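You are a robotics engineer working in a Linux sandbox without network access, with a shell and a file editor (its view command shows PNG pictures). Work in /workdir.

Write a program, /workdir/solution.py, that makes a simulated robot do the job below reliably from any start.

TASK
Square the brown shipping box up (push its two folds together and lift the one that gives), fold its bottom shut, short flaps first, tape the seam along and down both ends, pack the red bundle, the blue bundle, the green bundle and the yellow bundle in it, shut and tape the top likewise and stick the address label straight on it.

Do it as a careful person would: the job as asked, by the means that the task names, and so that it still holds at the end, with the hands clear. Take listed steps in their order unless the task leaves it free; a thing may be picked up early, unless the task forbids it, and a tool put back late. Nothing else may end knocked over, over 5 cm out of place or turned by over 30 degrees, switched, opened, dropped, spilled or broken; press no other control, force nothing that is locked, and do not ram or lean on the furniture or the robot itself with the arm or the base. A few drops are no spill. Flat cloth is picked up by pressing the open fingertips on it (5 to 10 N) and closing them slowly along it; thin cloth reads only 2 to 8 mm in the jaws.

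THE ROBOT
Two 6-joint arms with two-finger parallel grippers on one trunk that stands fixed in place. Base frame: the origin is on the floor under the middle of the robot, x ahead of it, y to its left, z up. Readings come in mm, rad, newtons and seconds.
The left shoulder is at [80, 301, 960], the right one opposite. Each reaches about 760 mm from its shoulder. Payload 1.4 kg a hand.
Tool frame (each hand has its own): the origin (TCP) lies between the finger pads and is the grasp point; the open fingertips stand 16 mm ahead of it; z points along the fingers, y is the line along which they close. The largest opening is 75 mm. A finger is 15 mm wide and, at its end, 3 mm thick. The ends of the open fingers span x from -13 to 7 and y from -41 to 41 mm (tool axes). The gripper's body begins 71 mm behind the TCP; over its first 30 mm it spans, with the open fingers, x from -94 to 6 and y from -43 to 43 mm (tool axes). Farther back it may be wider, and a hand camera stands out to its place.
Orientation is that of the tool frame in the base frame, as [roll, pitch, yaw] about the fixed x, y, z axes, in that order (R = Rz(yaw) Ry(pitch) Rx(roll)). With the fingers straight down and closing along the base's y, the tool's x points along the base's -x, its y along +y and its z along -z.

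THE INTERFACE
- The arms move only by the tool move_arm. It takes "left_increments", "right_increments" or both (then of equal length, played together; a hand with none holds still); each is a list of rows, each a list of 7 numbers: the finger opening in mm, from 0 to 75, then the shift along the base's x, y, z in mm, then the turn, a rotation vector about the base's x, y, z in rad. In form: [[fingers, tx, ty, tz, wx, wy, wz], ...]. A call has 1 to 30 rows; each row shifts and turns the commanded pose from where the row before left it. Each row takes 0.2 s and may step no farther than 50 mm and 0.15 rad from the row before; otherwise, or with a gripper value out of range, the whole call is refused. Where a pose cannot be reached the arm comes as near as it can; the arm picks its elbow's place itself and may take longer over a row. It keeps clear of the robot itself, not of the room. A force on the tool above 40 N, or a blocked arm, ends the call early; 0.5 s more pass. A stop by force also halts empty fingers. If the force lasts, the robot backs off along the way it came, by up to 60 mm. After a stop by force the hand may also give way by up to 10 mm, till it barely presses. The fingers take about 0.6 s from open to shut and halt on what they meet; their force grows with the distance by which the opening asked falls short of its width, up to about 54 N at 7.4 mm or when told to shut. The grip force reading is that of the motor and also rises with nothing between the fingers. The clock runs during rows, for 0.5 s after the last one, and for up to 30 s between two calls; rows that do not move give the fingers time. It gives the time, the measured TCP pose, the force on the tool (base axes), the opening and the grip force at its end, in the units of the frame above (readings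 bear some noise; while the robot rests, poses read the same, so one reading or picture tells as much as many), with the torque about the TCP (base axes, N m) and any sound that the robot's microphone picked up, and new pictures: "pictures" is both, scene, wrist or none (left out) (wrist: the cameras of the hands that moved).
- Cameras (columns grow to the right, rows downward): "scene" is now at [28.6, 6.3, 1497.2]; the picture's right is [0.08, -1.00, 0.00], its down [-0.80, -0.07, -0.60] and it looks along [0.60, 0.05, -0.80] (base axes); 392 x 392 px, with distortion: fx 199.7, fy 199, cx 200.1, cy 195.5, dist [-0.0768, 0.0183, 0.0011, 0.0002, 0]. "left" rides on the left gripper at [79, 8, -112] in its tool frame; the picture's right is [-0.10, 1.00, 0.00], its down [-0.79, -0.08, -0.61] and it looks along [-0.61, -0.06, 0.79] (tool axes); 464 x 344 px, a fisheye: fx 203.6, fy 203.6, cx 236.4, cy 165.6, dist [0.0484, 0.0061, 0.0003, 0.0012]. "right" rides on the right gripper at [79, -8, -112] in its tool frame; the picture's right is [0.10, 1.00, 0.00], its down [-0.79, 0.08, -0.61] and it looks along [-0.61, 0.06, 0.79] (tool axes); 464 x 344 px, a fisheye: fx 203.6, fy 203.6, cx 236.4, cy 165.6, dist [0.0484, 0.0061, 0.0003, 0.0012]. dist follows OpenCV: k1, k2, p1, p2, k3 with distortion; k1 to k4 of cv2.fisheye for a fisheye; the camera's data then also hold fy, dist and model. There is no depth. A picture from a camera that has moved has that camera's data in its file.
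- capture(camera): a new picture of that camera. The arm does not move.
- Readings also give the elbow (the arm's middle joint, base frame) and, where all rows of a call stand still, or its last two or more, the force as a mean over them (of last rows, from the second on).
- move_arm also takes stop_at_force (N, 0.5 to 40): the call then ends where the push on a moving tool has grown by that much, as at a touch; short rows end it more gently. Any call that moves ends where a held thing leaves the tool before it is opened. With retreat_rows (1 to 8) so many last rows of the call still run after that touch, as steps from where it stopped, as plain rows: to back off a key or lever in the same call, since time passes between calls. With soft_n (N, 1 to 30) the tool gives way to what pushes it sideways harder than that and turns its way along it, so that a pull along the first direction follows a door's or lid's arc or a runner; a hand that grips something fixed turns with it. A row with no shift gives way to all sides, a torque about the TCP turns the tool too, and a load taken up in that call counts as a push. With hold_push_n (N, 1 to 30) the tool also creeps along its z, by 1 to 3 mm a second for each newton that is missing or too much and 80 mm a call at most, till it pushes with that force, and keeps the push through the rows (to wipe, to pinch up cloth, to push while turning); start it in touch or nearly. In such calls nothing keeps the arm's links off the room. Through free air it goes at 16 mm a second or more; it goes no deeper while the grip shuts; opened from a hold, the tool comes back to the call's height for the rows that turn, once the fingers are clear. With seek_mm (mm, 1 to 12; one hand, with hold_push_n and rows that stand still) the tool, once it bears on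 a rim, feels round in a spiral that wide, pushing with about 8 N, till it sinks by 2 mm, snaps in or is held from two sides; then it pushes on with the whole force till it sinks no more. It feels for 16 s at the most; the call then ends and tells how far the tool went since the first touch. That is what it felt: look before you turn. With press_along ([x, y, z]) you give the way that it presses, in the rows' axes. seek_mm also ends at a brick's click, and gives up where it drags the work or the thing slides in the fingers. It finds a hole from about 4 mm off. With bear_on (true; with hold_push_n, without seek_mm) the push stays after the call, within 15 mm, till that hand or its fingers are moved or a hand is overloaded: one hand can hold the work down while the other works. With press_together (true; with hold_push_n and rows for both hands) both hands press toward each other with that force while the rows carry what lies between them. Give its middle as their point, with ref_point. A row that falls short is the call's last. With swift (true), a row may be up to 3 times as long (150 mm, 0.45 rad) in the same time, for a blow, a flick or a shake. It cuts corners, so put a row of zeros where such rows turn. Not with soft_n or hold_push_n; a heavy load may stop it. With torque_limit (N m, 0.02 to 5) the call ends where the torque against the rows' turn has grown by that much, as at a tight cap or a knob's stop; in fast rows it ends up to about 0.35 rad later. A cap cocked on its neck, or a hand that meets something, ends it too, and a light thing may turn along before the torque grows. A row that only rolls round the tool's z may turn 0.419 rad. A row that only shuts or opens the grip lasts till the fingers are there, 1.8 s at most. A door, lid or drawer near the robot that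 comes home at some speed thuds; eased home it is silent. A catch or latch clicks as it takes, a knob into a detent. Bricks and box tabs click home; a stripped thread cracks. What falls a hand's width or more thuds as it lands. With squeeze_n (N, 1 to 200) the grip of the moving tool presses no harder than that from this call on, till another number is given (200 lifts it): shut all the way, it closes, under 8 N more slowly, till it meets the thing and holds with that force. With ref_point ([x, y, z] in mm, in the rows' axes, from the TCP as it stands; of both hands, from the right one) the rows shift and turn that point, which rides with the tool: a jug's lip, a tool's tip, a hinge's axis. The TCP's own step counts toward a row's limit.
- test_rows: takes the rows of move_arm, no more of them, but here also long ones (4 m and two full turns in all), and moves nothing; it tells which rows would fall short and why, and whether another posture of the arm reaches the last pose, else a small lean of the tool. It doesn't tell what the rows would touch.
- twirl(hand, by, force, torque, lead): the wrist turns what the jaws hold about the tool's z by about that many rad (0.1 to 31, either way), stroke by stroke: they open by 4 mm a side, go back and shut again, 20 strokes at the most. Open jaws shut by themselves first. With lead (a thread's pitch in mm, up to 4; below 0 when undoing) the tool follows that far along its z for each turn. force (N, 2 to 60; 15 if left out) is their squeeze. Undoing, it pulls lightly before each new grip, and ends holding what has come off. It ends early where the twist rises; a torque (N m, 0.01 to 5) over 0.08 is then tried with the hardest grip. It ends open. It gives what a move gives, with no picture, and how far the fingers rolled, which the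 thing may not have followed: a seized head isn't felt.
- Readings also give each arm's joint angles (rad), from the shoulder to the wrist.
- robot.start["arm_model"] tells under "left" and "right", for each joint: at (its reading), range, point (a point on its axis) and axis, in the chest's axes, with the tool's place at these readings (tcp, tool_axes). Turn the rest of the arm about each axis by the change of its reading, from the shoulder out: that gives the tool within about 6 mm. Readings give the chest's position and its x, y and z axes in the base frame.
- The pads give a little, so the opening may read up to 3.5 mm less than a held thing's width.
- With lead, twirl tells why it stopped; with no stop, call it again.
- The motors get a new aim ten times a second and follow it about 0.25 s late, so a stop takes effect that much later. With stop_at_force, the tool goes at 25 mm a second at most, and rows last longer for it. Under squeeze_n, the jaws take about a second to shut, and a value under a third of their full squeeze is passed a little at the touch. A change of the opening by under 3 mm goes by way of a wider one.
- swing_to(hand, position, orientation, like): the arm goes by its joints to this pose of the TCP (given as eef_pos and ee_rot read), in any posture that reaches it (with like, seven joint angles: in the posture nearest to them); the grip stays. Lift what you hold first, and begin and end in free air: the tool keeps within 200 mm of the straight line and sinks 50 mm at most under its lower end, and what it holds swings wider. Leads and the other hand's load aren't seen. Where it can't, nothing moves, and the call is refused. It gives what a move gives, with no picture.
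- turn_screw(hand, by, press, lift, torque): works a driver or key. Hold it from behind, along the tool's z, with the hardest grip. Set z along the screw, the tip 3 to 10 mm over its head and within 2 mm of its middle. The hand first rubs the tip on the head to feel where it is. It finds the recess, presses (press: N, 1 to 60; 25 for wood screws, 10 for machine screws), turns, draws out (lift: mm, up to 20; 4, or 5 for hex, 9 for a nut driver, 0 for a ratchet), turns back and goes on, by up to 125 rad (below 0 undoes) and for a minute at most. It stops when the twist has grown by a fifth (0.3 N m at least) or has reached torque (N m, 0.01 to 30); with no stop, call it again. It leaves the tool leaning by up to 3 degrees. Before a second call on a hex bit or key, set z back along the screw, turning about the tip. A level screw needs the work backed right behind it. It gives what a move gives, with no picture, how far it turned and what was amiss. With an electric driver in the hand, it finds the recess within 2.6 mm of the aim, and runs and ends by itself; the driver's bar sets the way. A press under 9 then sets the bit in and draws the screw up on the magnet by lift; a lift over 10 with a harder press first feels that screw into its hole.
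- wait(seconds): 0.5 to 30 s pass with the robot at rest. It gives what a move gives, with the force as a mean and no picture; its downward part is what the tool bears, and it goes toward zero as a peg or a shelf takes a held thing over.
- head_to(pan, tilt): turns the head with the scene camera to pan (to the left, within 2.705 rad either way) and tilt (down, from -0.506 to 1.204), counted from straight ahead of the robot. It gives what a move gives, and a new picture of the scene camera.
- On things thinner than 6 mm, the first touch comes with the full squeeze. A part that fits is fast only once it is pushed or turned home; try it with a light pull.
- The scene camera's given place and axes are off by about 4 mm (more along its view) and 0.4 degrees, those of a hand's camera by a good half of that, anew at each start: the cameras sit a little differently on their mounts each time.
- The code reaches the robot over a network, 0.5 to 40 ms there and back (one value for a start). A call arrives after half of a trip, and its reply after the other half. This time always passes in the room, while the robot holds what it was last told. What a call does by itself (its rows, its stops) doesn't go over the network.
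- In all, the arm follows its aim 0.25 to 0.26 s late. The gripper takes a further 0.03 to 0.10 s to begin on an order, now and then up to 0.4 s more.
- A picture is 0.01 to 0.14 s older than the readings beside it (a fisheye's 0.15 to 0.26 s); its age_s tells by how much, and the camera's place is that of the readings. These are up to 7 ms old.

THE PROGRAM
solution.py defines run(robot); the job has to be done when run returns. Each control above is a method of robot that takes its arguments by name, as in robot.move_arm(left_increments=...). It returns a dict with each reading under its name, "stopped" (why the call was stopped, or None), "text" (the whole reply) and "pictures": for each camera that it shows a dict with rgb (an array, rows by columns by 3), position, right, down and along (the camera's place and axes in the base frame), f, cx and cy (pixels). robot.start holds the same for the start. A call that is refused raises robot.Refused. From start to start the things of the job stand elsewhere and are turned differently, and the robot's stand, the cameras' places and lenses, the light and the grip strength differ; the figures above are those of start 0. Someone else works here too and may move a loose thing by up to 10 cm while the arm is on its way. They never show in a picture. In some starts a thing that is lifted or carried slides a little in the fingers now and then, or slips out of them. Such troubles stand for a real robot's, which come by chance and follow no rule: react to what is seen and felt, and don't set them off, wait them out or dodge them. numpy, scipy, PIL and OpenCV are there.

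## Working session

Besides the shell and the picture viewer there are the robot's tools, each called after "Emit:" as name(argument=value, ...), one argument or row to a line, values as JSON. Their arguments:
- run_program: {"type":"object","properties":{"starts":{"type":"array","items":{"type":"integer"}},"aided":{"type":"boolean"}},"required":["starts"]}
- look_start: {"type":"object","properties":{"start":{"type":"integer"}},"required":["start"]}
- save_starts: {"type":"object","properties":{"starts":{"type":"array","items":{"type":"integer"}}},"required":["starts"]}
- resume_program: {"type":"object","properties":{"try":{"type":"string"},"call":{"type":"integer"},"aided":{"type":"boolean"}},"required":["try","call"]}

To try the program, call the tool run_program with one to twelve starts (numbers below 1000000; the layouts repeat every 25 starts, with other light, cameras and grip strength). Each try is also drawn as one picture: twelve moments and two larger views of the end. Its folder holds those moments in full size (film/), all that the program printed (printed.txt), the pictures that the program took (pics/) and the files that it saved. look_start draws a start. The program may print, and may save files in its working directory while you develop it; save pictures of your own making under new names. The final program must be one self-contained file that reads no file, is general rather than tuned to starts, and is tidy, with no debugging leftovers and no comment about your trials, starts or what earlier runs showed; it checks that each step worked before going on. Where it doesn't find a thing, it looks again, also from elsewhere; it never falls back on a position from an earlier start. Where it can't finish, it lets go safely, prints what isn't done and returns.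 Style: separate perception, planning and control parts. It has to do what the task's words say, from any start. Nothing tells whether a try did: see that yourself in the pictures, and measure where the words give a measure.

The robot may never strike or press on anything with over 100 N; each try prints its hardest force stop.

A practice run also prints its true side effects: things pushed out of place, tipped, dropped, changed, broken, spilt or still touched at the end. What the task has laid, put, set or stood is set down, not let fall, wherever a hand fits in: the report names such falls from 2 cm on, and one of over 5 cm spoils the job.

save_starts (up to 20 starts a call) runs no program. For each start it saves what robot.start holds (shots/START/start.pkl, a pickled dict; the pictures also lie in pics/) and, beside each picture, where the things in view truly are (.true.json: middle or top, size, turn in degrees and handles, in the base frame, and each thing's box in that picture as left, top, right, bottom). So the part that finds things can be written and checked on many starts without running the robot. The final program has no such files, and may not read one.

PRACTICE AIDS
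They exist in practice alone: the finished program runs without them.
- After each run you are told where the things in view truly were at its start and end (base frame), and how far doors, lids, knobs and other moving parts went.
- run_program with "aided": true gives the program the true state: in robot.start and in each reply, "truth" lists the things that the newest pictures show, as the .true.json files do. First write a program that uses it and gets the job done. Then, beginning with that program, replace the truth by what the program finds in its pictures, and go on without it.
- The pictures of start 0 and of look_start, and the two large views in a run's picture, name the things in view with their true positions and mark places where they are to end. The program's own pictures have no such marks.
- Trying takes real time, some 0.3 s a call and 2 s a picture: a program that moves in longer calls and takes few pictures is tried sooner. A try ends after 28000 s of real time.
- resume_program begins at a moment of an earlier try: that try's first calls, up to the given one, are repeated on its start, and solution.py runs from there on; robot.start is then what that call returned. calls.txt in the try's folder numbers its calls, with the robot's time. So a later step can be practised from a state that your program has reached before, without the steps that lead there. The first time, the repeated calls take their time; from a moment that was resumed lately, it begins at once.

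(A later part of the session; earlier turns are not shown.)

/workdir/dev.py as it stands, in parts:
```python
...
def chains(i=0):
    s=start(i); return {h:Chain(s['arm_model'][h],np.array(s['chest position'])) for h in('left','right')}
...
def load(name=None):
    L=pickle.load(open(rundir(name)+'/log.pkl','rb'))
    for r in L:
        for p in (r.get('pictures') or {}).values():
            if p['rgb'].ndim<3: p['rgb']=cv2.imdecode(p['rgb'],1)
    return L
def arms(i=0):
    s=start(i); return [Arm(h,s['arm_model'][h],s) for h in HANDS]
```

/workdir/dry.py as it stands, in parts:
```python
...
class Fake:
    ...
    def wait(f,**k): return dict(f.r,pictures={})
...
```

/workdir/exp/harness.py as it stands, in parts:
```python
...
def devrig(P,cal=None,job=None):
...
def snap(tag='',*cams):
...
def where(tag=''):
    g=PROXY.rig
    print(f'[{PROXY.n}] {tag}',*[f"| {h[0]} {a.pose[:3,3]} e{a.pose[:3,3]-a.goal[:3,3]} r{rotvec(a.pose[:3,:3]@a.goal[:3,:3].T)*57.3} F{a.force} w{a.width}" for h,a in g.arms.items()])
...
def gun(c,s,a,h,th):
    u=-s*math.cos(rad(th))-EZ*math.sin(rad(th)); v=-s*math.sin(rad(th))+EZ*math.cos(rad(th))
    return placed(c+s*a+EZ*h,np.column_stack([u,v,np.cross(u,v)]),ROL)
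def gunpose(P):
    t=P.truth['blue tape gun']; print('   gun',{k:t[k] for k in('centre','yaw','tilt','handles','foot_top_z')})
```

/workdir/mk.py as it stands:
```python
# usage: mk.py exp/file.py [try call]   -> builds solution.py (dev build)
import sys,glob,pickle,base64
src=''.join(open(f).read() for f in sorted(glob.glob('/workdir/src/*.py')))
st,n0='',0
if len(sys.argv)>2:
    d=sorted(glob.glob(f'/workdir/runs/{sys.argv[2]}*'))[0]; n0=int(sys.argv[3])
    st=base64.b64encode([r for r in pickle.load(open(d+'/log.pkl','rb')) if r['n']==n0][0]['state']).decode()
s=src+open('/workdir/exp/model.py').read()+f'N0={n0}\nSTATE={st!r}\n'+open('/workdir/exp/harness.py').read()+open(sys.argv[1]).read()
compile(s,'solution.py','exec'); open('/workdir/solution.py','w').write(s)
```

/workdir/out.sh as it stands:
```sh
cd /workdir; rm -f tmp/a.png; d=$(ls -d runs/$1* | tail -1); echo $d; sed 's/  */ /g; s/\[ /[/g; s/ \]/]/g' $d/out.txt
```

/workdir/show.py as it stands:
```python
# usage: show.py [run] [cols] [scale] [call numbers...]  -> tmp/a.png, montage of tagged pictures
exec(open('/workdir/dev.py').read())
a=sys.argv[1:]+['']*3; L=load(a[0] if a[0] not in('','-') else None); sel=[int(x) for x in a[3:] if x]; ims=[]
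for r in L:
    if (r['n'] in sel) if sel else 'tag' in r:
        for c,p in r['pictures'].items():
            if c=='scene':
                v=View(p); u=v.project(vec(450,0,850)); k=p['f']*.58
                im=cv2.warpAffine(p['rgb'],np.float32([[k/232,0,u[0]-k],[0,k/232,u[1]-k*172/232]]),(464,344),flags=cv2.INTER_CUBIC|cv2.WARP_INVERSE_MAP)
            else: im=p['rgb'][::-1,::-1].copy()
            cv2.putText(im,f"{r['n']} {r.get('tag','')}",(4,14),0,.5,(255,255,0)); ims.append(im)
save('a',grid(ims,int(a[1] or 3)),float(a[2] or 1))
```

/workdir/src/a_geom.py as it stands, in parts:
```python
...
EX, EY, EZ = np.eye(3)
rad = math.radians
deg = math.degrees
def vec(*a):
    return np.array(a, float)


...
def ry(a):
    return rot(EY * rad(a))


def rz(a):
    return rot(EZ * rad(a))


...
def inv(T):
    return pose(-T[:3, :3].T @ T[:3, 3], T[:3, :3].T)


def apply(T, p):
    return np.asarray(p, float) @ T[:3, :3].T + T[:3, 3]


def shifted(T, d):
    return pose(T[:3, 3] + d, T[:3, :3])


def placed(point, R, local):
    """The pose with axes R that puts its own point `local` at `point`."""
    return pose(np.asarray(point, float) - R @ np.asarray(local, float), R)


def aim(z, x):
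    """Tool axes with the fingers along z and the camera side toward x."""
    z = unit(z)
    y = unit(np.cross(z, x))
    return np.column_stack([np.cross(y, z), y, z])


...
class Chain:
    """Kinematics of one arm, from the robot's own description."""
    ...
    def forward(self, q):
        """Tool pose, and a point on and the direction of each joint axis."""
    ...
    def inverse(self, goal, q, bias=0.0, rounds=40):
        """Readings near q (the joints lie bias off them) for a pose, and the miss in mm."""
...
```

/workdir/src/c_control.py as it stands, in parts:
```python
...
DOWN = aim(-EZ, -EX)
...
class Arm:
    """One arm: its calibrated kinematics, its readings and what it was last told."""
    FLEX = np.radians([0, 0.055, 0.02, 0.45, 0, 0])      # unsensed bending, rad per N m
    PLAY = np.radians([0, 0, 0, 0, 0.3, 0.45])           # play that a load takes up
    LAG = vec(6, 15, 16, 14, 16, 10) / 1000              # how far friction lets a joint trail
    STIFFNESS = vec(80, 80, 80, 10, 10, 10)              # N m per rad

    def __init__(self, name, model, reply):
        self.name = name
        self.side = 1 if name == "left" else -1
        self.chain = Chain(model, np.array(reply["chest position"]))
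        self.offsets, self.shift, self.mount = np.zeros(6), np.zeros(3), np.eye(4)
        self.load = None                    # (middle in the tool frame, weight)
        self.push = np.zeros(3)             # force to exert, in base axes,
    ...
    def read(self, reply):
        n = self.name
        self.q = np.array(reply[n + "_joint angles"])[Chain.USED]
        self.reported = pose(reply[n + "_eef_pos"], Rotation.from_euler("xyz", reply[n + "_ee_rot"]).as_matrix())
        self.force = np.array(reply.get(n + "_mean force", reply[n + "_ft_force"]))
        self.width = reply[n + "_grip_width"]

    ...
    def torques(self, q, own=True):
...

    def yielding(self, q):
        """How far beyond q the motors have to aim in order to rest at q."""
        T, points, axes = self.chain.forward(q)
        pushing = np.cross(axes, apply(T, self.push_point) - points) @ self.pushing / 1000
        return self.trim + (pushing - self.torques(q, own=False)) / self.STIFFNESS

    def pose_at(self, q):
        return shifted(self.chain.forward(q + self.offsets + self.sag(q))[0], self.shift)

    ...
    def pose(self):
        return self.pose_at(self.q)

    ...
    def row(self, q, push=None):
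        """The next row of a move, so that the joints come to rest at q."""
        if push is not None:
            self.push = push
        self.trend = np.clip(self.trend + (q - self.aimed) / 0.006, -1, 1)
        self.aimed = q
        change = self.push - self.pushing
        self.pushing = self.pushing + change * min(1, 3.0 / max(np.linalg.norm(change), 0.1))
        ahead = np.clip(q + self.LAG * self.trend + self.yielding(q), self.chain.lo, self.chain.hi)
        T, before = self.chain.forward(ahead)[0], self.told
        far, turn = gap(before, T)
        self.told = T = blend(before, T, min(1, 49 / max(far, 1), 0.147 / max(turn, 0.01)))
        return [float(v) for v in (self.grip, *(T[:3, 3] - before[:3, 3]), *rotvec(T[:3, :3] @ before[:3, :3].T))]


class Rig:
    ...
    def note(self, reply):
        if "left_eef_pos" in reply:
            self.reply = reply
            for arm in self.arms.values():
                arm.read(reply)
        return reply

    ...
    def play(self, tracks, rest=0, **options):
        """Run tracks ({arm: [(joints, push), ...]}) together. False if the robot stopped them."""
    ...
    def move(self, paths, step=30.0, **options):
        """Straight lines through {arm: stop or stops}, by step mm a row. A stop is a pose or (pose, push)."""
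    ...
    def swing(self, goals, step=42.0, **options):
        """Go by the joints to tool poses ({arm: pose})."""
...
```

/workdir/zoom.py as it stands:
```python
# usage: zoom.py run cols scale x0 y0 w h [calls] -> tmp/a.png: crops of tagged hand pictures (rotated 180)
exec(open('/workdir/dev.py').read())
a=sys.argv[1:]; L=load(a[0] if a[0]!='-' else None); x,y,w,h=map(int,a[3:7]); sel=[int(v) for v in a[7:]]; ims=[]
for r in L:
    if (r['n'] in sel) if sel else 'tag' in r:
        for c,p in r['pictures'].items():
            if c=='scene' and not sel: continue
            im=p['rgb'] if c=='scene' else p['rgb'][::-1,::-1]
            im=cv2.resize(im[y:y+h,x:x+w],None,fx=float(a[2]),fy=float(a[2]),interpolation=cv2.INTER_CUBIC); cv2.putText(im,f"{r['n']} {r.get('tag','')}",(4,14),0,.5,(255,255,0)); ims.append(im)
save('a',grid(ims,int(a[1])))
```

View /workdir/tmp/a.png

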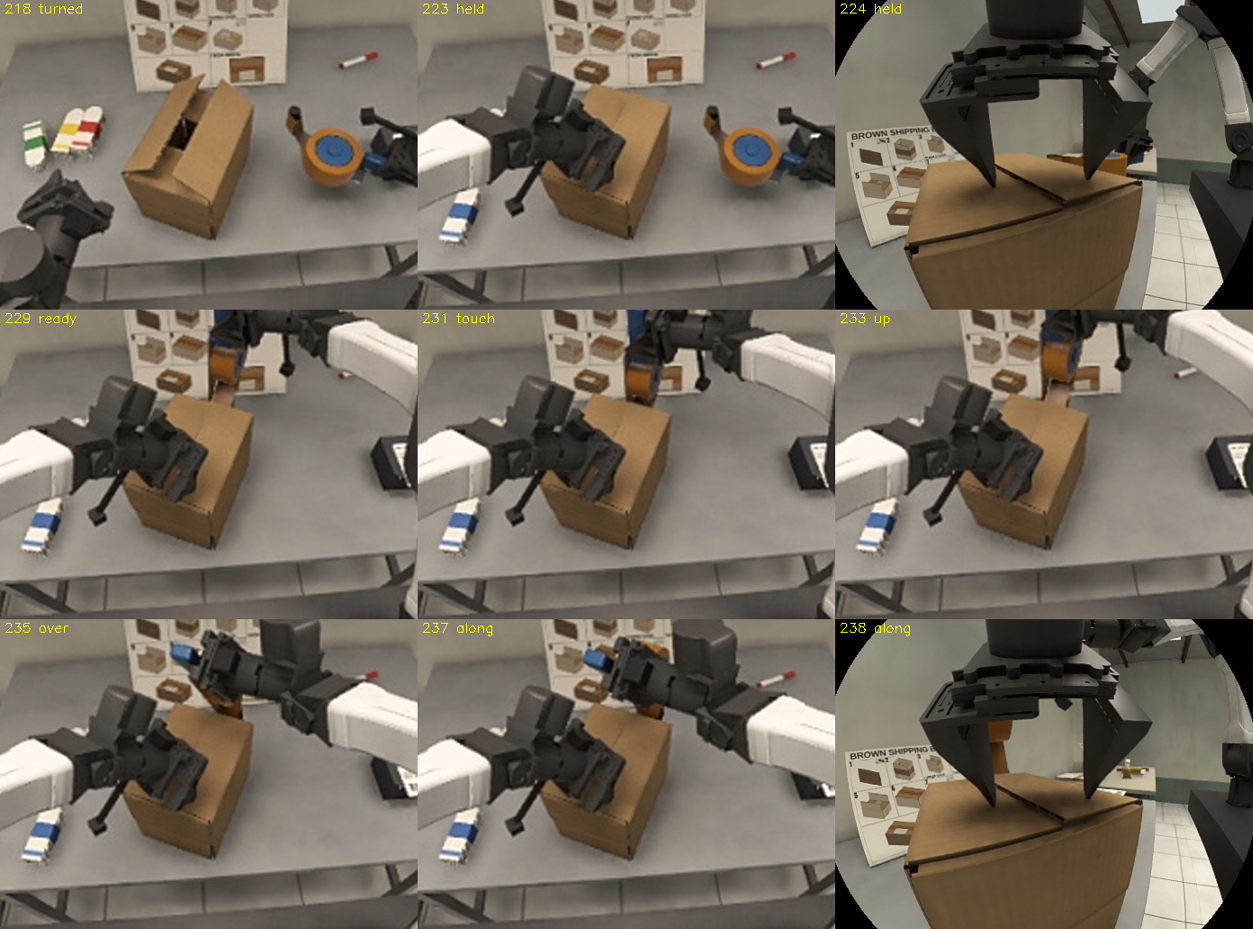

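```bash
cd /workdir; cat > jerr.py <<'E'
# jerr.py run hand first last: joint errors (mrad): actual-aimed, and told-actual
exec(open('/workdir/dev.py').read())
np.set_printoptions(precision=0)
Lg=load(sys.argv[1]); h=sys.argv[2]; C=chains()[h]; q0=None
for r in Lg:
    if r['call']in('move_arm','wait') and int(sys.argv[3])<=r['n']<=int(sys.argv[4]):
        st=pickle.loads(r['state'])[h]; q=np.array(r[h+'_joint angles'])[Chain.USED]; qt,e=C.inverse(st['told'],q); q0=q if q0 is None else q0
        f=lambda v:' '.join('%4d'%round(x) for x in v)
        print(r['n'],'dq',f((q-q0)*1e3),'|err',f((q-st['aimed'])*1e3),'|told-q',f((qt-q)*1e3),'|trend',f(st['trend']*9),'|trim',f(st['trim']*1e3)); q0=q
E
python3 jerr.py 026 right 224 238; python3 jerr.py 026 left 219 224
```

```text
225 dq    0    0    0    0    0    0 |err   -2   -1   24   -6   -6   35 |told-q   12  -47  -59  -91  -30  -54 |trend    9   -9   -9   -9   -9   -9 |trim    3   -8    2   -4  -10    9
226 dq  164  412 -230 -232  123  211 |err    5  -26    1   32   -7   18 |told-q    5  -10   -4 -129    5   -9 |trend    9    1    9   -9    9    9 |trim    0   12    2  -30   -5   -6
227 dq   -2   14    5  -52    5   -2 |err    3  -12    6  -20   -2   16 |told-q    3   -3   -9 -103    5  -21 |trend    9    1    9   -9    9    9 |trim   -3   21   -3  -15   -3  -18
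228 dq   -1    9    0   -4    2   -8 |err    2   -3    6  -24    0    8 |told-q    2   -3  -14  -83    4  -25 |trend    9    1    9   -9    9    9 |trim   -3   21   -3  -15   -3  -18
230 dq   29  -33  115  -40   26    1 |err   -3   38    7  -15   -6   -4 |told-q   24  -57   -7  -31  -46   58 |trend    9   -9    9   -9    9    9 |trim   -3   21   -3  -15   -3  -18
232 dq    0   -9 -188  198    0    9 |err   -3   39   23  -30   -6    5 |told-q   24  -55  -56   12  -46   49 |trend    9   -6   -9    9    9    9 |trim   -3   21   -3  -15   -3  -18
234 dq  257 -368  546 -224  408 -415 |err  -26   54   15   -2   57  -73 |told-q   30  -54   -7  -46  -45   48 |trend    9   -9    9   -9    9   -9 |trim   -3   21   -3  -15   -3  -18
236 dq   64  -63   65  -38  131  -32 |err  -49   56   10  -29  102 -121 |told-q   53  -56   -3  -19  -89  115 |trend    9   -9    9   -9    9    9 |trim   -3   21   -3  -15   -3  -18
219 dq    0    0    0    0    0    0 |err   -9   -6   19  -57   30  -52 |told-q   -5   17  -21   31  -40   21 |trend   -9    9   -9    9   -9    9 |trim   -1    2   -4    7  -18    1
220 dq    1    6  -14   54  -43   44 |err   -8    0    5   -3  -13   -8 |told-q    2   16  -23   23  -21   19 |trend   -9    9   -9    9   -9    9 |trim    6    1   -8    9   -7    7
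221 dq    4    0    0   10   -4   12 |err   -4    0    5    7  -17    4 |told-q    4   15  -27   14   -7   13 |trend   -9    9   -9    9   -9    9 |trim    6    1   -8    9   -7    7
222 dq    3   38  233 -260  -21   12 |err   -1   -3   -4   31  -38   16 |told-q    1   71   67  119   33    1 |trend   -9    9    9   -9   -9    9 |trim    6    1   -8    9   -7    7
```

```bash
cd /workdir; cat > tmp/t.py <<'E'
exec(open('/workdir/dev.py').read())
import matplotlib
E
python3 tmp/t.py 2>&1 | tail -1
cat > exp/e21.py <<'E'
def main(P):
    g=devrig(P); L,R=g.left,g.right; A=(L,R); rng=np.random.default_rng(1)
    Arm.LAG=np.zeros(6)
    for r,z,p,roll in ((250,950,0,0),(400,900,0,0),(520,900,30,0),(600,950,60,0),(660,1000,90,60),(500,1120,80,-60),(400,1100,60,90),(330,900,45,0)):
        g.swing({a:pose((60+r,300*a.side,z),ry(-p)@DOWN@rz(roll)) for a in A}); q={a:a.aimed for a in A}
        for k in range(2):
            d=rng.choice([-1,1],6)*0.09
            for s in (1,-1):
                g.play({a:[(q[a]+s*d*f,) for f in (.3,.6,1,1,.8,.6,.4,.2,0)] for a in A},rest=2); P.log[-1]['dir']=-s*np.sign(d)
        g.note(P.wait(seconds=5)); P.log[-1]['dir']=P.log[-2]['dir']
E
python3 mk.py exp/e21.py; python3 dry.py 0
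```

```text
ModuleNotFoundError: No module named 'matplotlib'
dry ok END call 48 real 1 cpu 1
```

Emit:
run_program(
  starts=[0,2,6],
)

```text
start 0: the program ran to its end; ended at 153 s after 48 calls; force stops 0; side effects: none; picture: runs/027_start0/film.png
truly, at the start (base frame, mm): red bundle middle [516.0, 282.0, 757.0], turned -23.0 degrees; brown shipping box inside top [465.0, 60.0, 828.0], turned -90.0 degrees; blue bundle middle [388.0, 471.0, 757.0], turned 88.0 degrees; green bundle middle [700.0, 239.0, 757.0], turned 84.0 degrees; yellow bundle middle [550.0, 419.0, 757.0], turned -30.0 degrees; address label middle [569.0, -488.0, 815.0], turned -80.0 degrees; brown shipping box back bottom flap middle [416.0, -110.0, 752.0], turned to 0.0 degrees (shut 90.0, open 0.0); brown shipping box front bottom flap middle [416.0, 60.0, 742.0], turned to 0.0 degrees (shut 90.0, open 0.0); brown shipping box left bottom flap middle [420.0, 95.0, 749.0], turned to 0.0 degrees (shut 90.0, open 0.0); brown shipping box back wall middle [510.0, -110.0, 752.0], turned to 178.0 degrees (shut 90.0, open 0.0); brown shipping box left wall middle [510.0, 95.0, 749.0], turned to 2.0 degrees (shut 90.0, open 0.0); brown shipping box left top flap middle [600.0, 95.0, 749.0], turned to 0.0 degrees (shut 90.0, open 0.0); brown shipping box back top flap middle [604.0, -110.0, 752.0], turned to 0.0 degrees (shut 90.0, open 0.0); blue tape gun middle [536.0, -290.0, 769.0], turned -5.0 degrees
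truly, at the end (base frame, mm): red bundle middle [516.0, 282.0, 757.0], turned -23.0 degrees; brown shipping box inside top [465.0, 60.0, 828.0], turned -90.0 degrees; blue bundle middle [388.0, 471.0, 757.0], turned 88.0 degrees; green bundle middle [700.0, 239.0, 757.0], turned 84.0 degrees; yellow bundle middle [550.0, 419.0, 757.0], turned -30.0 degrees; address label middle [569.0, -488.0, 815.0], turned -80.0 degrees; blue tape gun middle [536.0, -290.0, 769.0], turned -5.0 degrees; brown shipping box right bottom flap middle [420.0, -145.0, 745.0], turned to -0.0 degrees (shut 90.0, open 0.0); brown shipping box back bottom flap middle [416.0, -110.0, 752.0], turned to 0.0 degrees (shut 90.0, open 0.0); brown shipping box right wall middle [510.0, -145.0, 745.0], turned to 2.0 degrees (shut 90.0, open 0.0); brown shipping box left bottom flap middle [420.0, 95.0, 749.0], turned to 0.0 degrees (shut 90.0, open 0.0); brown shipping box back wall middle [510.0, -110.0, 752.0], turned to 178.0 degrees (shut 90.0, open 0.0); brown shipping box left wall middle [510.0, 95.0, 749.0], turned to 2.0 degrees (shut 90.0, open 0.0); brown shipping box front bottom flap middle [416.0, 60.0, 742.0], turned to 0.0 degrees (shut 90.0, open 0.0); label feeder middle [594.0, -484.0, 777.0], turned -80.0 degrees; brown shipping box back top flap middle [604.0, -110.0, 752.0], turned to 0.0 degrees (shut 90.0, open 0.0)
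truly, parts that move: brown shipping box back bottom flap turns from 90 (shut) to 0 (open) degrees: 0 at the start, 0 to 0 on the way, 0 at the end; brown shipping box front bottom flap turns from 90 (shut) to 0 (open) degrees: 0 at the start, 0 to 0 on the way, 0 at the end; brown shipping box left bottom flap turns from 90 (shut) to 0 (open) degrees: 0 at the start, 0 to 0 on the way, 0 at the end; brown shipping box back wall turns from 90 (shut) to 0 (open) degrees: 178 at the start, 178 to 178 on the way, 178 at the end; brown shipping box left wall turns from 90 (shut) to 0 (open) degrees: 2 at the start, 2 to 2 on the way, 2 at the end; brown shipping box left top flap turns from 90 (shut) to 0 (open) degrees: 0 at the start, 0 to 0 on the way, 0 at the end; brown shipping box back top flap turns from 90 (shut) to 0 (open) degrees: 0 at the start, 0 to 0 on the way, 0 at the end; brown shipping box right bottom flap turns from 90 (shut) to 0 (open) degrees: -0 at the start, -0 to -0 on the way, -0 at the end

start 2: the program ran to its end; ended at 155 s after 48 calls; force stops 0; side effects: none; picture: runs/027_start2/film.png
truly, at the start (base frame, mm): red bundle middle [523.0, 386.0, 757.0], turned -17.0 degrees; brown shipping box inside top [391.0, 93.0, 828.0], turned -97.0 degrees; blue bundle middle [322.0, 364.0, 757.0], turned 124.0 degrees; green bundle middle [534.0, 267.0, 757.0], turned 179.0 degrees; yellow bundle middle [424.0, 489.0, 757.0], turned 170.0 degrees; address label middle [500.0, -427.0, 815.0], turned -103.0 degrees; blue tape gun middle [436.0, -279.0, 769.0], turned -1.0 degrees; label feeder middle [525.0, -433.0, 777.0], turned -103.0 degrees; brown shipping box right bottom flap middle [322.0, -106.0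, 745.0], turned to -0.0 degrees (shut 90.0, open 0.0); brown shipping box right wall middle [411.0, -116.0, 745.0], turned to 2.0 degrees (shut 90.0, open 0.0); brown shipping box back bottom flap middle [322.0, -70.0, 752.0], turned to 0.0 degrees (shut 90.0, open 0.0); brown shipping box back wall middle [416.0, -81.0, 752.0], turned to 178.0 degrees (shut 90.0, open 0.0); brown shipping box back top flap middle [509.0, -92.0, 752.0], turned to 0.0 degrees (shut 90.0, open 0.0)
truly, at the end (base frame, mm): red bundle middle [523.0, 386.0, 757.0], turned -17.0 degrees; brown shipping box inside top [391.0, 93.0, 828.0], turned -97.0 degrees; blue bundle middle [322.0, 364.0, 757.0], turned 124.0 degrees; green bundle middle [534.0, 267.0, 757.0], turned 179.0 degrees; yellow bundle middle [424.0, 489.0, 757.0], turned 170.0 degrees; address label middle [500.0, -427.0, 815.0], turned -103.0 degrees; blue tape gun middle [436.0, -279.0, 769.0], turned -1.0 degrees; label feeder middle [525.0, -433.0, 777.0], turned -103.0 degrees; brown shipping box left bottom flap middle [350.0, 133.0, 749.0], turned to 0.0 degrees (shut 90.0, open 0.0); brown shipping box left wall middle [439.0, 123.0, 749.0], turned to 2.0 degrees (shut 90.0, open 0.0); brown shipping box right wall middle [411.0, -116.0, 745.0], turned to 2.0 degrees (shut 90.0, open 0.0); brown shipping box right top flap middle [501.0, -126.0, 745.0], turned to -0.0 degrees (shut 90.0, open 0.0); brown shipping box front bottom flap middle [342.0, 98.0, 742.0], turned to 0.0 degrees (shut 90.0, open 0.0); brown shipping box right bottom flap middle [322.0, -106.0, 745.0], turned to -0.0 degrees (shut 90.0, open 0.0); brown shipping box back wall middle [416.0, -81.0, 752.0], turned to 178.0 degrees (shut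 90.0, open 0.0); brown shipping box left top flap middle [528.0, 112.0, 749.0], turned to 0.0 degrees (shut 90.0, open 0.0)
truly, parts that move: brown shipping box right bottom flap turns from 90 (shut) to 0 (open) degrees: -0 at the start, -0 to -0 on the way, -0 at the end; brown shipping box right wall turns from 90 (shut) to 0 (open) degrees: 2 at the start, 2 to 2 on the way, 2 at the end; brown shipping box back bottom flap turns from 90 (shut) to 0 (open) degrees: 0 at the start, 0 to 0 on the way, 0 at the end; brown shipping box back wall turns from 90 (shut) to 0 (open) degrees: 178 at the start, 178 to 178 on the way, 178 at the end; brown shipping box back top flap turns from 90 (shut) to 0 (open) degrees: 0 at the start, 0 to 0 on the way, 0 at the end; brown shipping box left bottom flap turns from 90 (shut) to 0 (open) degrees: 0 at the start, 0 to 0 on the way, 0 at the end; brown shipping box front bottom flap turns from 90 (shut) to 0 (open) degrees: 0 at the start, 0 to 0 on the way, 0 at the end; brown shipping box left wall turns from 90 (shut) to 0 (open) degrees: 2 at the start, 2 to 2 on the way, 2 at the end

start 6: the program ran to its end; ended at 155 s after 48 calls; force stops 0; side effects: none; picture: runs/027_start6/film.png
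truly, at the start (base frame, mm): red bundle middle [571.0, 227.0, 757.0], turned -179.0 degrees; brown shipping box inside top [415.0, 60.0, 828.0], turned -90.0 degrees; blue bundle middle [379.0, 372.0, 757.0], turned 169.0 degrees; green bundle middle [566.0, 431.0, 757.0], turned 16.0 degrees; yellow bundle middle [589.0, 305.0, 757.0], turned 177.0 degrees; address label middle [435.0, -470.0, 815.0], turned -90.0 degrees; brown shipping box back bottom flap middle [366.0, -110.0, 752.0], turned to 0.0 degrees (shut 90.0, open 0.0); brown shipping box front bottom flap middle [366.0, 60.0, 742.0], turned to 0.0 degrees (shut 90.0, open 0.0); brown shipping box left bottom flap middle [370.0, 95.0, 749.0], turned to 0.0 degrees (shut 90.0, open 0.0); brown shipping box back wall middle [460.0, -110.0, 752.0], turned to 178.0 degrees (shut 90.0, open 0.0); brown shipping box left wall middle [460.0, 95.0, 749.0], turned to 2.0 degrees (shut 90.0, open 0.0); brown shipping box back top flap middle [554.0, -110.0, 752.0], turned to 0.0 degrees (shut 90.0, open 0.0); brown shipping box front top flap middle [554.0, 60.0, 742.0], turned to 0.0 degrees (shut 90.0, open 0.0); brown shipping box left top flap middle [550.0, 95.0, 749.0], turned to 0.0 degrees (shut 90.0, open 0.0); blue tape gun middle [473.0, -326.0, 769.0], turned 2.0 degrees
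truly, at the end (base frame, mm): red bundle middle [571.0, 227.0, 757.0], turned -179.0 degrees; brown shipping box inside top [415.0, 60.0, 828.0], turned -90.0 degrees; blue bundle middle [379.0, 372.0, 757.0], turned 169.0 degrees; green bundle middle [566.0, 431.0, 757.0], turned 16.0 degrees; yellow bundle middle [589.0, 305.0, 757.0], turned 177.0 degrees; address label middle [435.0, -470.0, 815.0], turned -90.0 degrees; blue tape gun middle [473.0, -326.0, 769.0], turned 2.0 degrees; label feeder middle [461.0, -470.0, 777.0], turned -90.0 degrees; brown shipping box right bottom flap middle [370.0, -145.0, 745.0], turned to -0.0 degrees (shut 90.0, open 0.0); brown shipping box right wall middle [460.0, -145.0, 745.0], turned to 2.0 degrees (shut 90.0, open 0.0); brown shipping box back bottom flap middle [366.0, -110.0, 752.0], turned to 0.0 degrees (shut 90.0, open 0.0); brown shipping box back wall middle [460.0, -110.0, 752.0], turned to 178.0 degrees (shut 90.0, open 0.0); brown shipping box left bottom flap middle [370.0, 95.0, 749.0], turned to 0.0 degrees (shut 90.0, open 0.0); brown shipping box left wall middle [460.0, 95.0, 749.0], turned to 2.0 degrees (shut 90.0, open 0.0); brown shipping box back top flap middle [554.0, -110.0, 752.0], turned to 0.0 degrees (shut 90.0, open 0.0); brown shipping box front bottom flap middle [366.0, 60.0, 742.0], turned to 0.0 degrees (shut 90.0, open 0.0)
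truly, parts that move: brown shipping box back bottom flap turns from 90 (shut) to 0 (open) degrees: 0 at the start, 0 to 0 on the way, 0 at the end; brown shipping box front bottom flap turns from 90 (shut) to 0 (open) degrees: 0 at the start, 0 to 0 on the way, 0 at the end; brown shipping box left bottom flap turns from 90 (shut) to 0 (open) degrees: 0 at the start, 0 to 0 on the way, 0 at the end; brown shipping box back wall turns from 90 (shut) to 0 (open) degrees: 178 at the start, 178 to 178 on the way, 178 at the end; brown shipping box left wall turns from 90 (shut) to 0 (open) degrees: 2 at the start, 2 to 2 on the way, 2 at the end; brown shipping box back top flap turns from 90 (shut) to 0 (open) degrees: 0 at the start, 0 to 0 on the way, 0 at the end; brown shipping box front top flap turns from 90 (shut) to 0 (open) degrees: 0 at the start, 0 to 0 on the way, 0 at the end; brown shipping box left top flap turns from 90 (shut) to 0 (open) degrees: 0 at the start, 0 to 0 on the way, 0 at the end
```

```bash
cd /workdir; cat > tmp/t.py <<'E'
exec(open('/workdir/dev.py').read())
f=lambda v,m='%4.0f':' '.join(m%x for x in v)
for s in (0,2,6):
    Lg=[r for r in load(f'027_start{s}') if 'dir' in r]
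    for a in arms():
        h=a.name; D=[]
        for r in Lg:
            q=np.array(r[h+'_joint angles'])[Chain.USED]; D.append((pickle.loads(r['state'])[h]['aimed']-q,r['dir'],a.torques(q)))
        D=np.array(D).reshape(8,5,3,6)
        lag=(D[:,:4,0]*D[:,:4,1]).mean(1)*1e3; bias=D[:,:4,0].mean(1)*1e3; tau=D[:,:4,2].mean(1); creep=((D[:,3,0]-D[:,4,0])*D[:,3,1])*1e3
        if s==6 and h=='right':
            for k in range(8): print('tau',f(tau[k],'%5.1f'),'lag',f(lag[k]),'bias',f(bias[k]),'creep',f(creep[k]))
        fit=lambda y,x:np.polyfit(x,y,1)[::-1]
        print(s,h[0],'lag',f(lag.mean(0)),'| j2-4',*[f(fit(lag[:,j],abs(tau[:,j])),'%.1f')+',' for j in (1,2,3)],'bias',f(bias.mean(0)),'| j2-4',*[f(fit(bias[:,j],tau[:,j]),'%.1f')+',' for j in (1,2,3)])
E
python3 tmp/t.py
```

```text
0 l lag    6   21   16   15   11   10 | j2-4 7.0 1.8, -15.2 5.7, 9.7 5.4, bias   -1   -0   -4   -1   -0   -1 | j2-4 3.6 -0.5, -2.5 -0.3, 1.5 -2.5,
0 r lag    6   19   17   14   10   10 | j2-4 8.2 1.4, -6.7 4.4, 8.1 6.3, bias   -0   -2   -6    0    0    1 | j2-4 0.4 -0.3, 19.0 -4.5, -3.7 4.0,
2 l lag    5   17   19   17   11   12 | j2-4 2.8 1.8, -25.6 8.1, 12.3 4.4, bias   -1   -2   -3   -2   -1    1 | j2-4 2.9 -0.6, -1.4 -0.3, -1.9 0.1,
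2 r lag    4   20   19   17    9   11 | j2-4 6.1 1.8, 28.9 -1.8, 9.1 7.8, bias   -1   -1   -5    1   -0   -0 | j2-4 -1.7 0.1, 13.7 -3.5, -1.6 2.4,
6 l lag    7   21   18   14   13    9 | j2-4 12.7 1.1, -2.8 3.7, 6.8 7.2, bias    1   -2   -5    0    1   -0 | j2-4 -1.7 -0.1, -9.3 0.8, -0.1 0.3,
tau   0.0   5.5   4.8   0.1  -0.0   0.0 lag    6   16   20    9   10   10 bias   -2   -4   -1   -2   -2   -2 creep    0    0    4   -0    2   -0
tau   0.0  10.2   4.8   0.1  -0.0   0.0 lag    4   23   12   14   12   12 bias   -2   -2   -8    2   -2   -3 creep   -0    1    2    0    2    1
tau   0.0  10.7   5.5   0.8  -0.0  -0.0 lag    5   24   21   17   11   12 bias   -2   -4   -3   -1   -3   -3 creep   -0    1    1    1    4    3
tau   0.0  10.5   5.8   1.3  -0.0  -0.0 lag    4   24   13   16   12   10 bias    1   -2   -6    0   -0   -1 creep   -0    2    3   -0   -0    0
tau   0.0  11.2   5.5   1.4  -0.0  -0.0 lag    4   28   21   21   10   10 bias   -1   -2  -10    3   -0   -1 creep    2   -0    2   -0   -0    2
tau   0.0   6.0   6.1   1.4  -0.0   0.0 lag    5   19   23   19   10    9 bias   -4   -0  -15    8   -5   -1 creep   -0    0    4    4    3    0
tau   0.0   3.6   6.0   1.3   0.1  -0.0 lag    4   14   18   21   11   11 bias   -1    1  -10    2   -1   -0 creep   -0   -0    2    2    0    2
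tau   0.0   3.6   5.2   1.1  -0.0  -0.0 lag    6   17   17   18   11   12 bias   -0   -4   -9    6   -4    0 creep    0    0    2    0   -2    2
6 r lag    5   21   18   17   11   11 | j2-4 10.1 1.4, 4.9 2.4, 10.6 6.3, bias   -1   -2   -8    2   -2   -1 | j2-4 -1.2 -0.1, 21.3 -5.3, -0.8 3.3,
```

```bash
cd /workdir; python3 - <<'E'
s=open('/workdir/src/c_control.py').read()
s=s.replace('''    LAG = vec(6, 15, 16, 14, 16, 10) / 1000              # how far friction lets a joint trail
''','''    LAG = vec(5, 7, 10, 10, 11, 10) / 1000               # how far friction lets a joint trail,
    LOAD_LAG = vec(1.5, 1.5, 1.5, 6, 6, 6) / 1000        # and by how much more for each N m
    DROOP = vec(0, 2, 5, 0, 0, 0) / 1000
''')
a=s.index('    def yielding('); b=s.index('    def pose_at(')
s=s[:a]+'''    def yielding(self, q):
        """How far beyond q the motors have to aim in order to rest at q."""
        T, points, axes = self.chain.forward(q)
        pushing = np.cross(axes, apply(T, self.push_point) - points) @ self.pushing / 1000
        friction = (self.LAG + self.LOAD_LAG * np.abs(pushing - self.torques(q))) * self.trend
        return self.trim - self.DROOP + friction + (pushing - self.torques(q, own=False)) / self.STIFFNESS

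'''+s[b:]
s=s.replace("q + self.LAG * self.trend + self.yielding(q)","q + self.yielding(q)")
s=s.replace("        self.aimed = q\n","        self.trim = self.trim * math.exp(-np.abs(q - self.aimed).max() / 0.5)\n        self.aimed = q\n")
open('/workdir/src/c_control.py','w').write(s)
E
cat > exp/e22.py <<'E'
def main(P):
    g=devrig(P,6); L,R=g.left,g.right; A=(L,R)
    C=pose((441,31,929),rz(-25)); c=C[:3,3]; s=-C[:3,0]
    hold=pose((40,0,-6),aim((.17,0,-.98),EX)); R.trim*=0
    def at(a,h,th,F=(0,0)): return gun(c,s,a,h,th)@hold, s*F[0]+EZ*F[1]
    def info(tag,*cams):
        print('   roller',apply(inv(C)@R.pose,R.push_point),'goal',apply(inv(C)@R.goal,R.push_point),'F',R.force,g.reply['right_wrist_torque'],'w',R.width,'L',L.force); snap(tag,*cams)
    g.move({R:[at(-136,-55,85),at(-136,-55,85,(4,0))]},6,rest=3); info('touch')
    g.move({R:at(-136,0,85,(4,0))},6,rest=2); info('up')
    g.move({R:[at(-136,12,85,(1,0)),at(-136,50,65,(0,0))]},6,rest=2); info('above','scene','left')
    g.move({R:[at(-100,50,55)]},6,rest=2); info('in','scene','left')
    g.move({R:[at(-100,12,55),at(-100,12,55,(0,-4)),at(-65,12,55,(0,-4))]},6,rest=2); info('along','scene','left')
    g.move({R:[at(-65,12,55),at(-65,80,55)]},6,rest=2); info('lift','scene','left')
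    g.move({R:shifted(R.goal,(-60,-120,0))},10,rest=2); info('aside','scene','left')
E
python3 mk.py exp/e22.py 026 229; python3 dry.py 026 229
```

```text
dry ok END call 248 real 0 cpu 1
```

Emit:
resume_program(
  try="026_start6",
  call=229,
  aided=true,
)

```text
start 6: the program ran to its end; ended at 389 s after 19 calls; force stops 0; side effects: ct back bottom is still touched; ct gun is still touched; ct gun does not stay where it was left; picture: runs/028_start6/film.png
truly, at the start (base frame, mm): red bundle middle [571.0, 227.0, 757.0], turned -179.0 degrees; brown shipping box inside top [415.0, 60.0, 828.0], turned -90.0 degrees; blue bundle middle [379.0, 372.0, 757.0], turned 169.0 degrees; green bundle middle [566.0, 431.0, 757.0], turned 16.0 degrees; yellow bundle middle [589.0, 305.0, 757.0], turned 177.0 degrees; address label middle [435.0, -470.0, 815.0], turned -90.0 degrees; brown shipping box back bottom flap middle [366.0, -110.0, 752.0], turned to 0.0 degrees (shut 90.0, open 0.0); brown shipping box front bottom flap middle [366.0, 60.0, 742.0], turned to 0.0 degrees (shut 90.0, open 0.0); brown shipping box left bottom flap middle [370.0, 95.0, 749.0], turned to 0.0 degrees (shut 90.0, open 0.0); brown shipping box back wall middle [460.0, -110.0, 752.0], turned to 178.0 degrees (shut 90.0, open 0.0); brown shipping box left wall middle [460.0, 95.0, 749.0], turned to 2.0 degrees (shut 90.0, open 0.0); brown shipping box back top flap middle [554.0, -110.0, 752.0], turned to 0.0 degrees (shut 90.0, open 0.0); brown shipping box front top flap middle [554.0, 60.0, 742.0], turned to 0.0 degrees (shut 90.0, open 0.0); brown shipping box left top flap middle [550.0, 95.0, 749.0], turned to 0.0 degrees (shut 90.0, open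 0.0); blue tape gun middle [473.0, -326.0, 769.0], turned 2.0 degrees
truly, at the end (base frame, mm): brown shipping box middle [405.0, -48.0, 876.0], turned -25.0 degrees; red bundle middle [606.0, 301.0, 757.0], turned 168.0 degrees; brown shipping box inside top [441.0, 31.0, 921.0], turned -25.0 degrees; blue bundle middle [379.0, 372.0, 757.0], turned 169.0 degrees; green bundle middle [566.0, 431.0, 757.0], turned 16.0 degrees; yellow bundle middle [603.0, 348.0, 757.0], turned 168.0 degrees; address label middle [435.0, -470.0, 815.0], turned -90.0 degrees; brown shipping box left bottom flap middle [370.0, 64.0, 923.0], turned to 90.0 degrees (shut 90.0, open 0.0); brown shipping box left wall middle [331.0, 82.0, 876.0], turned to 89.7 degrees (shut 90.0, open 0.0); blue tape gun middle [397.0, -101.0, 1143.0], turned -23.0 degrees; brown shipping box front bottom flap middle [423.0, -8.0, 927.0], turned to 90.2 degrees (shut 90.0, open 0.0); brown shipping box back bottom flap middle [460.0, 71.0, 927.0], turned to 90.3 degrees (shut 90.0, open 0.0); brown shipping box back wall middle [478.0, 110.0, 876.0], turned to 90.3 degrees (shut 90.0, open 0.0); brown shipping box left top flap middle [332.0, 82.0, 786.0], turned to 1.0 degrees (shut 90.0, open 0.0); brown shipping box front top flap middle [405.0, -48.0, 783.0], turned to -0.1 degrees (shut 90.0, open 0.0); brown shipping box back top flap middle [478.0, 109.0, 783.0], turned to 1.9 degrees (shut 90.0, open 0.0)
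truly, parts that move: brown shipping box back bottom flap turns from 90 (shut) to 0 (open) degrees: 0 at the start, 0 to 90.3 on the way, 90.3 at the end; brown shipping box front bottom flap turns from 90 (shut) to 0 (open) degrees: 0 at the start, 0 to 90.3 on the way, 90.2 at the end; brown shipping box left bottom flap turns from 90 (shut) to 0 (open) degrees: 0 at the start, 0 to 90 on the way, 90 at the end; brown shipping box back wall turns from 90 (shut) to 0 (open) degrees: 178 at the start, 90.2 to 178 on the way, 90.3 at the end; brown shipping box left wall turns from 90 (shut) to 0 (open) degrees: 2 at the start, 2 to 89.8 on the way, 89.7 at the end; brown shipping box back top flap turns from 90 (shut) to 0 (open) degrees: 0 at the start, 0 to 2.2 on the way, 1.9 at the end; brown shipping box front top flap turns from 90 (shut) to 0 (open) degrees: 0 at the start, -0.2 to 0.4 on the way, -0.1 at the end; brown shipping box left top flap turns from 90 (shut) to 0 (open) degrees: 0 at the start, 0 to 1 on the way, 1 at the end
```

```bash
cd /workdir; sh out.sh; python3 show.py - 4 0.7
```

```text
runs/028_start6
 roller [134.3 -0.2 -58.1] goal [136. -0.1 -55.] F [7.8 -1.4 -3.5] [-0.34, -0.63, 0.16] w 21.8 L [-2.8 1.5 16.4]
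[231] t=366.8 touch: kbf=90 ktf=2 kw=90 box[405.0, -48.0, 876.0] yaw-25.0 tilt90 fbf=88 ftf=0 lbf=90 ltf=1 lw=90 rtf=-0
 [232] ! heard: rip, rip
 roller [134. 0.2 -9.4] goal [136. -0. -0.] F [2.6 -2.3 -7.6] [-0.25, -0.79, 0.15] w 21.8 L [-2.4 1.6 16.9]
[233] t=369.8 up: kbf=90 ktf=2 kw=90 box[405.0, -48.0, 876.0] yaw-25.0 tilt90 fbf=88 ftf=0 lbf=90 ltf=1 lw=90 rtf=-0
 roller [136.1 -2.1 45.7] goal [135.9 -0.1 50.] F [5.4 1.9 -1.1] [0.12, 0.29, 0.03] w 21.8 L [-2.1 1.7 16.]
[236] t=374.0 above: kbf=90 ktf=2 kw=90 box[405.0, -48.0, 876.0] yaw-25.0 tilt90 fbf=88 ftf=0 lbf=90 ltf=1 lw=90 rtf=-0
 roller [98.6 -0.8 43.9] goal [100. -0.1 50.] F [4.2 2.3 -2.] [0.14, 0.36, 0.04] w 21.8 L [-2.4 1.4 15.8]
[239] t=377.5 in: kbf=90 ktf=2 kw=90 box[405.0, -48.0, 876.0] yaw-25.0 tilt90 fbf=88 ftf=0 lbf=90 ltf=1 lw=90
 [240] ! heard: rip
 roller [70.3 1. 15.6] goal [65. -0. 12.] F [3.6 2. 1.3] [-0.18, -0.19, 0.07] w 21.8 L [-2.9 0.8 15.5]
[242] t=381.3 along: kbf=90 ktf=2 kw=90 box[405.0, -48.0, 876.0] yaw-25.0 tilt90 fbf=90 ftf=0 lbf=90 ltf=1 lw=90
 roller [63.7 -2.2 76.5] goal [65. -0. 80.] F [-1.7 -2.1 -7.2] [0.2, 0.14, 0.01] w 21.8 L [-3.3 1.4 15.3]
[245] t=385.0 lift: kbf=90 ktf=2 kw=90 box[405.0, -48.0, 876.0] yaw-25.0 tilt90 fbf=90 ftf=0 lbf=90 ltf=1 lw=90
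 [246] ! heard: snap
 roller [59.7 -133.6 76.4] goal [61.3 -134.2 80.1] F [2.1 2. -1.4] [0.18, 0.22, -0.06] w 21.8 L [-3.3 0.8 15.4]
[248] t=388.8 aside: kbf=90 ktf=2 kw=90 box[405.0, -48.0, 876.0] yaw-25.0 tilt90 fbf=90 ftf=-0 lbf=90 ltf=1 lw=90
END call 248 real 40 cpu 1
```

View /workdir/tmp/a.png

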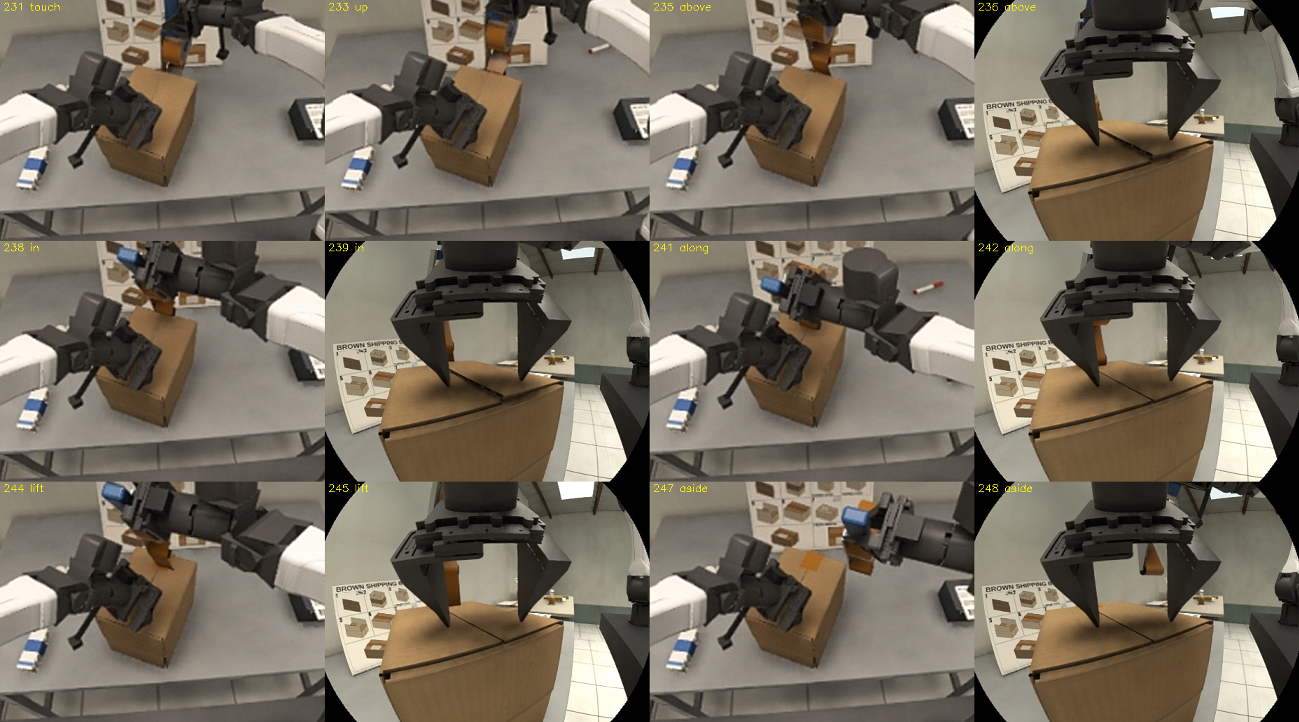

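```bash
cd /workdir
python3 zoom.py - 5 4 180 105 70 80 235 238 241 244 247; cp tmp/a.png tmp/b.png; python3 zoom.py - 5 2.4 140 90 116 130 236 239 242 245 248; python3 -c "
import cv2,numpy as np
a=cv2.imread('tmp/a.png');b=cv2.imread('tmp/b.png');w=min(a.shape[1],b.shape[1]);cv2.imwrite('tmp/a.png',np.vstack([b[:,:w],a[:,:w]]))
exec(open('dev.py').read()); r=[r for r in load() if r['n']==232][0]; print([k for k in r if not k.startswith(('left','right'))], r.get('heard'))"
```

```text
['stopped', 'text', 'time', 'chest position', 'chest axes', 'head pan, tilt', 'heard', 'truth', 'pictures', 'call', 'kw', 'n', 'state'] rip, rip
```

View /workdir/tmp/a.png

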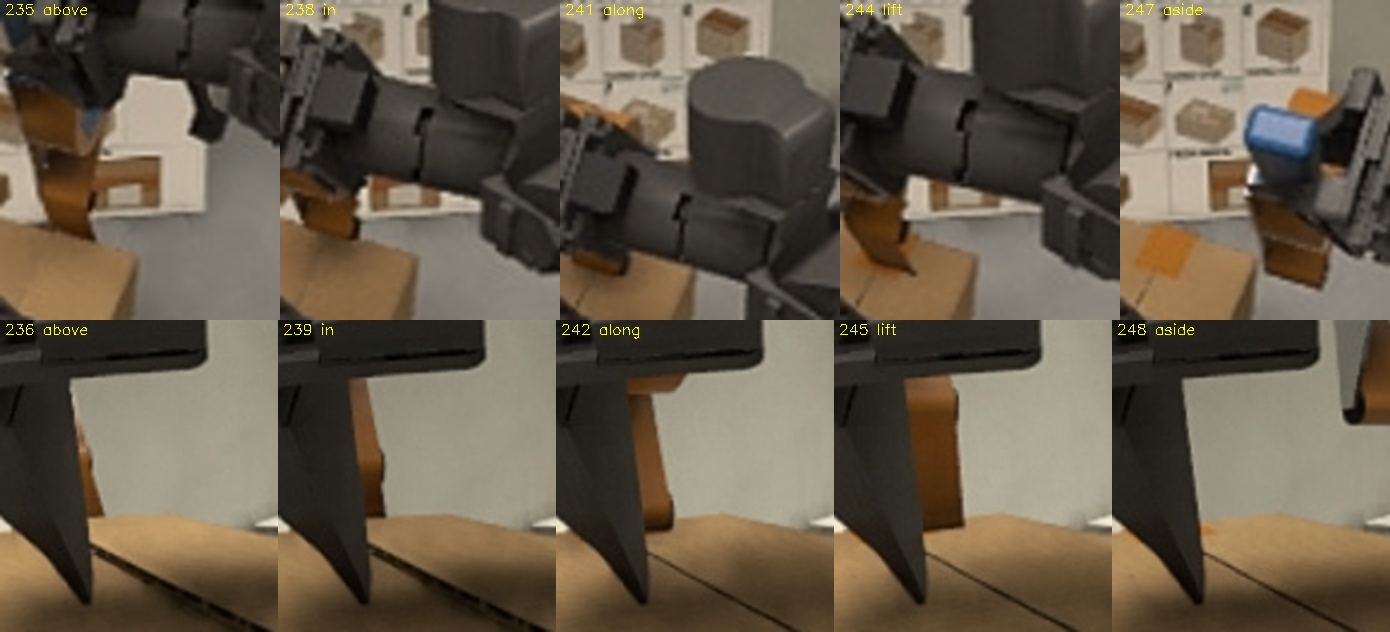

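```bash
cd /workdir; cat > exp/e23.py <<'E'
def main(P):
    g=devrig(P,6); L,R=g.left,g.right; A=(L,R)
    C=pose((441,31,929),rz(-25)); c=C[:3,3]; s=-C[:3,0]
    hold=pose((40,0,-6),aim((.17,0,-.98),EX))
    def at(a,h,th,F=(0,0)): return gun(c,s,a,h,th)@hold, s*F[0]+EZ*F[1]
    def info(tag,*cams):
        print('   roller',apply(inv(C)@R.pose,R.push_point),'goal',apply(inv(C)@R.goal,R.push_point),'F',R.force,g.reply['right_wrist_torque'],'w',R.width,'L',L.force,'th',round(deg(math.asin(-(R.pose@inv(hold))[2,0])))); snap(tag,*cams)
    g.move({L:(L.goal,vec(0,0,0))},rest=4); g.move({L:shifted(L.goal,(0,0,30))},rest=3); info('let go'); L.grip=75
    TL=C@placed((0,72,0),rz(-75)@ry(-55)@DOWN,(6,0,16))
    g.move({L:[shifted(TL,(0,0,30)),TL,(TL,vec(0,0,-11))]},15,rest=4); where()
    for a in (-10,50,110): g.move({R:at(a,12,np.interp(a,[-65,110],[55,42]),(0,-5))},8,rest=1); info(str(a))
    def arc(p): p=rad(p); return at(124+12*math.sin(p),12*math.cos(p),40,(-5*math.sin(p),-5*math.cos(p)))
    g.move({R:[arc(p) for p in (0,30,60,90)]},6,rest=2); info('edge')
    g.move({R:at(136,-30,40,(-5,0))},6,rest=2); info('30')
    g.move({R:at(136,-65,40,(-5,0))},6,rest=2); info('65')
    for th in (50,58,66,74):
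        g.move({R:at(124+max(12,-14*math.cos(rad(th))+25*math.sin(rad(th))),-65,th,(-5,0))},6,rest=2); info('th%d'%th)
    g.move({R:[at(145,-65,74),at(175,-70,74)]},6,rest=2); info('off')
    g.move({R:shifted(R.goal,(-20,-130,40))},15,rest=2); info('away'); gunpose(P); print((R.pose@inv(hold))[:3,3],apply(R.pose@inv(hold),(94,17,0)))
E
python3 mk.py exp/e23.py 028 242; python3 dry.py 028 242
```

```text
dry ok END call 270 real 0 cpu 1
```

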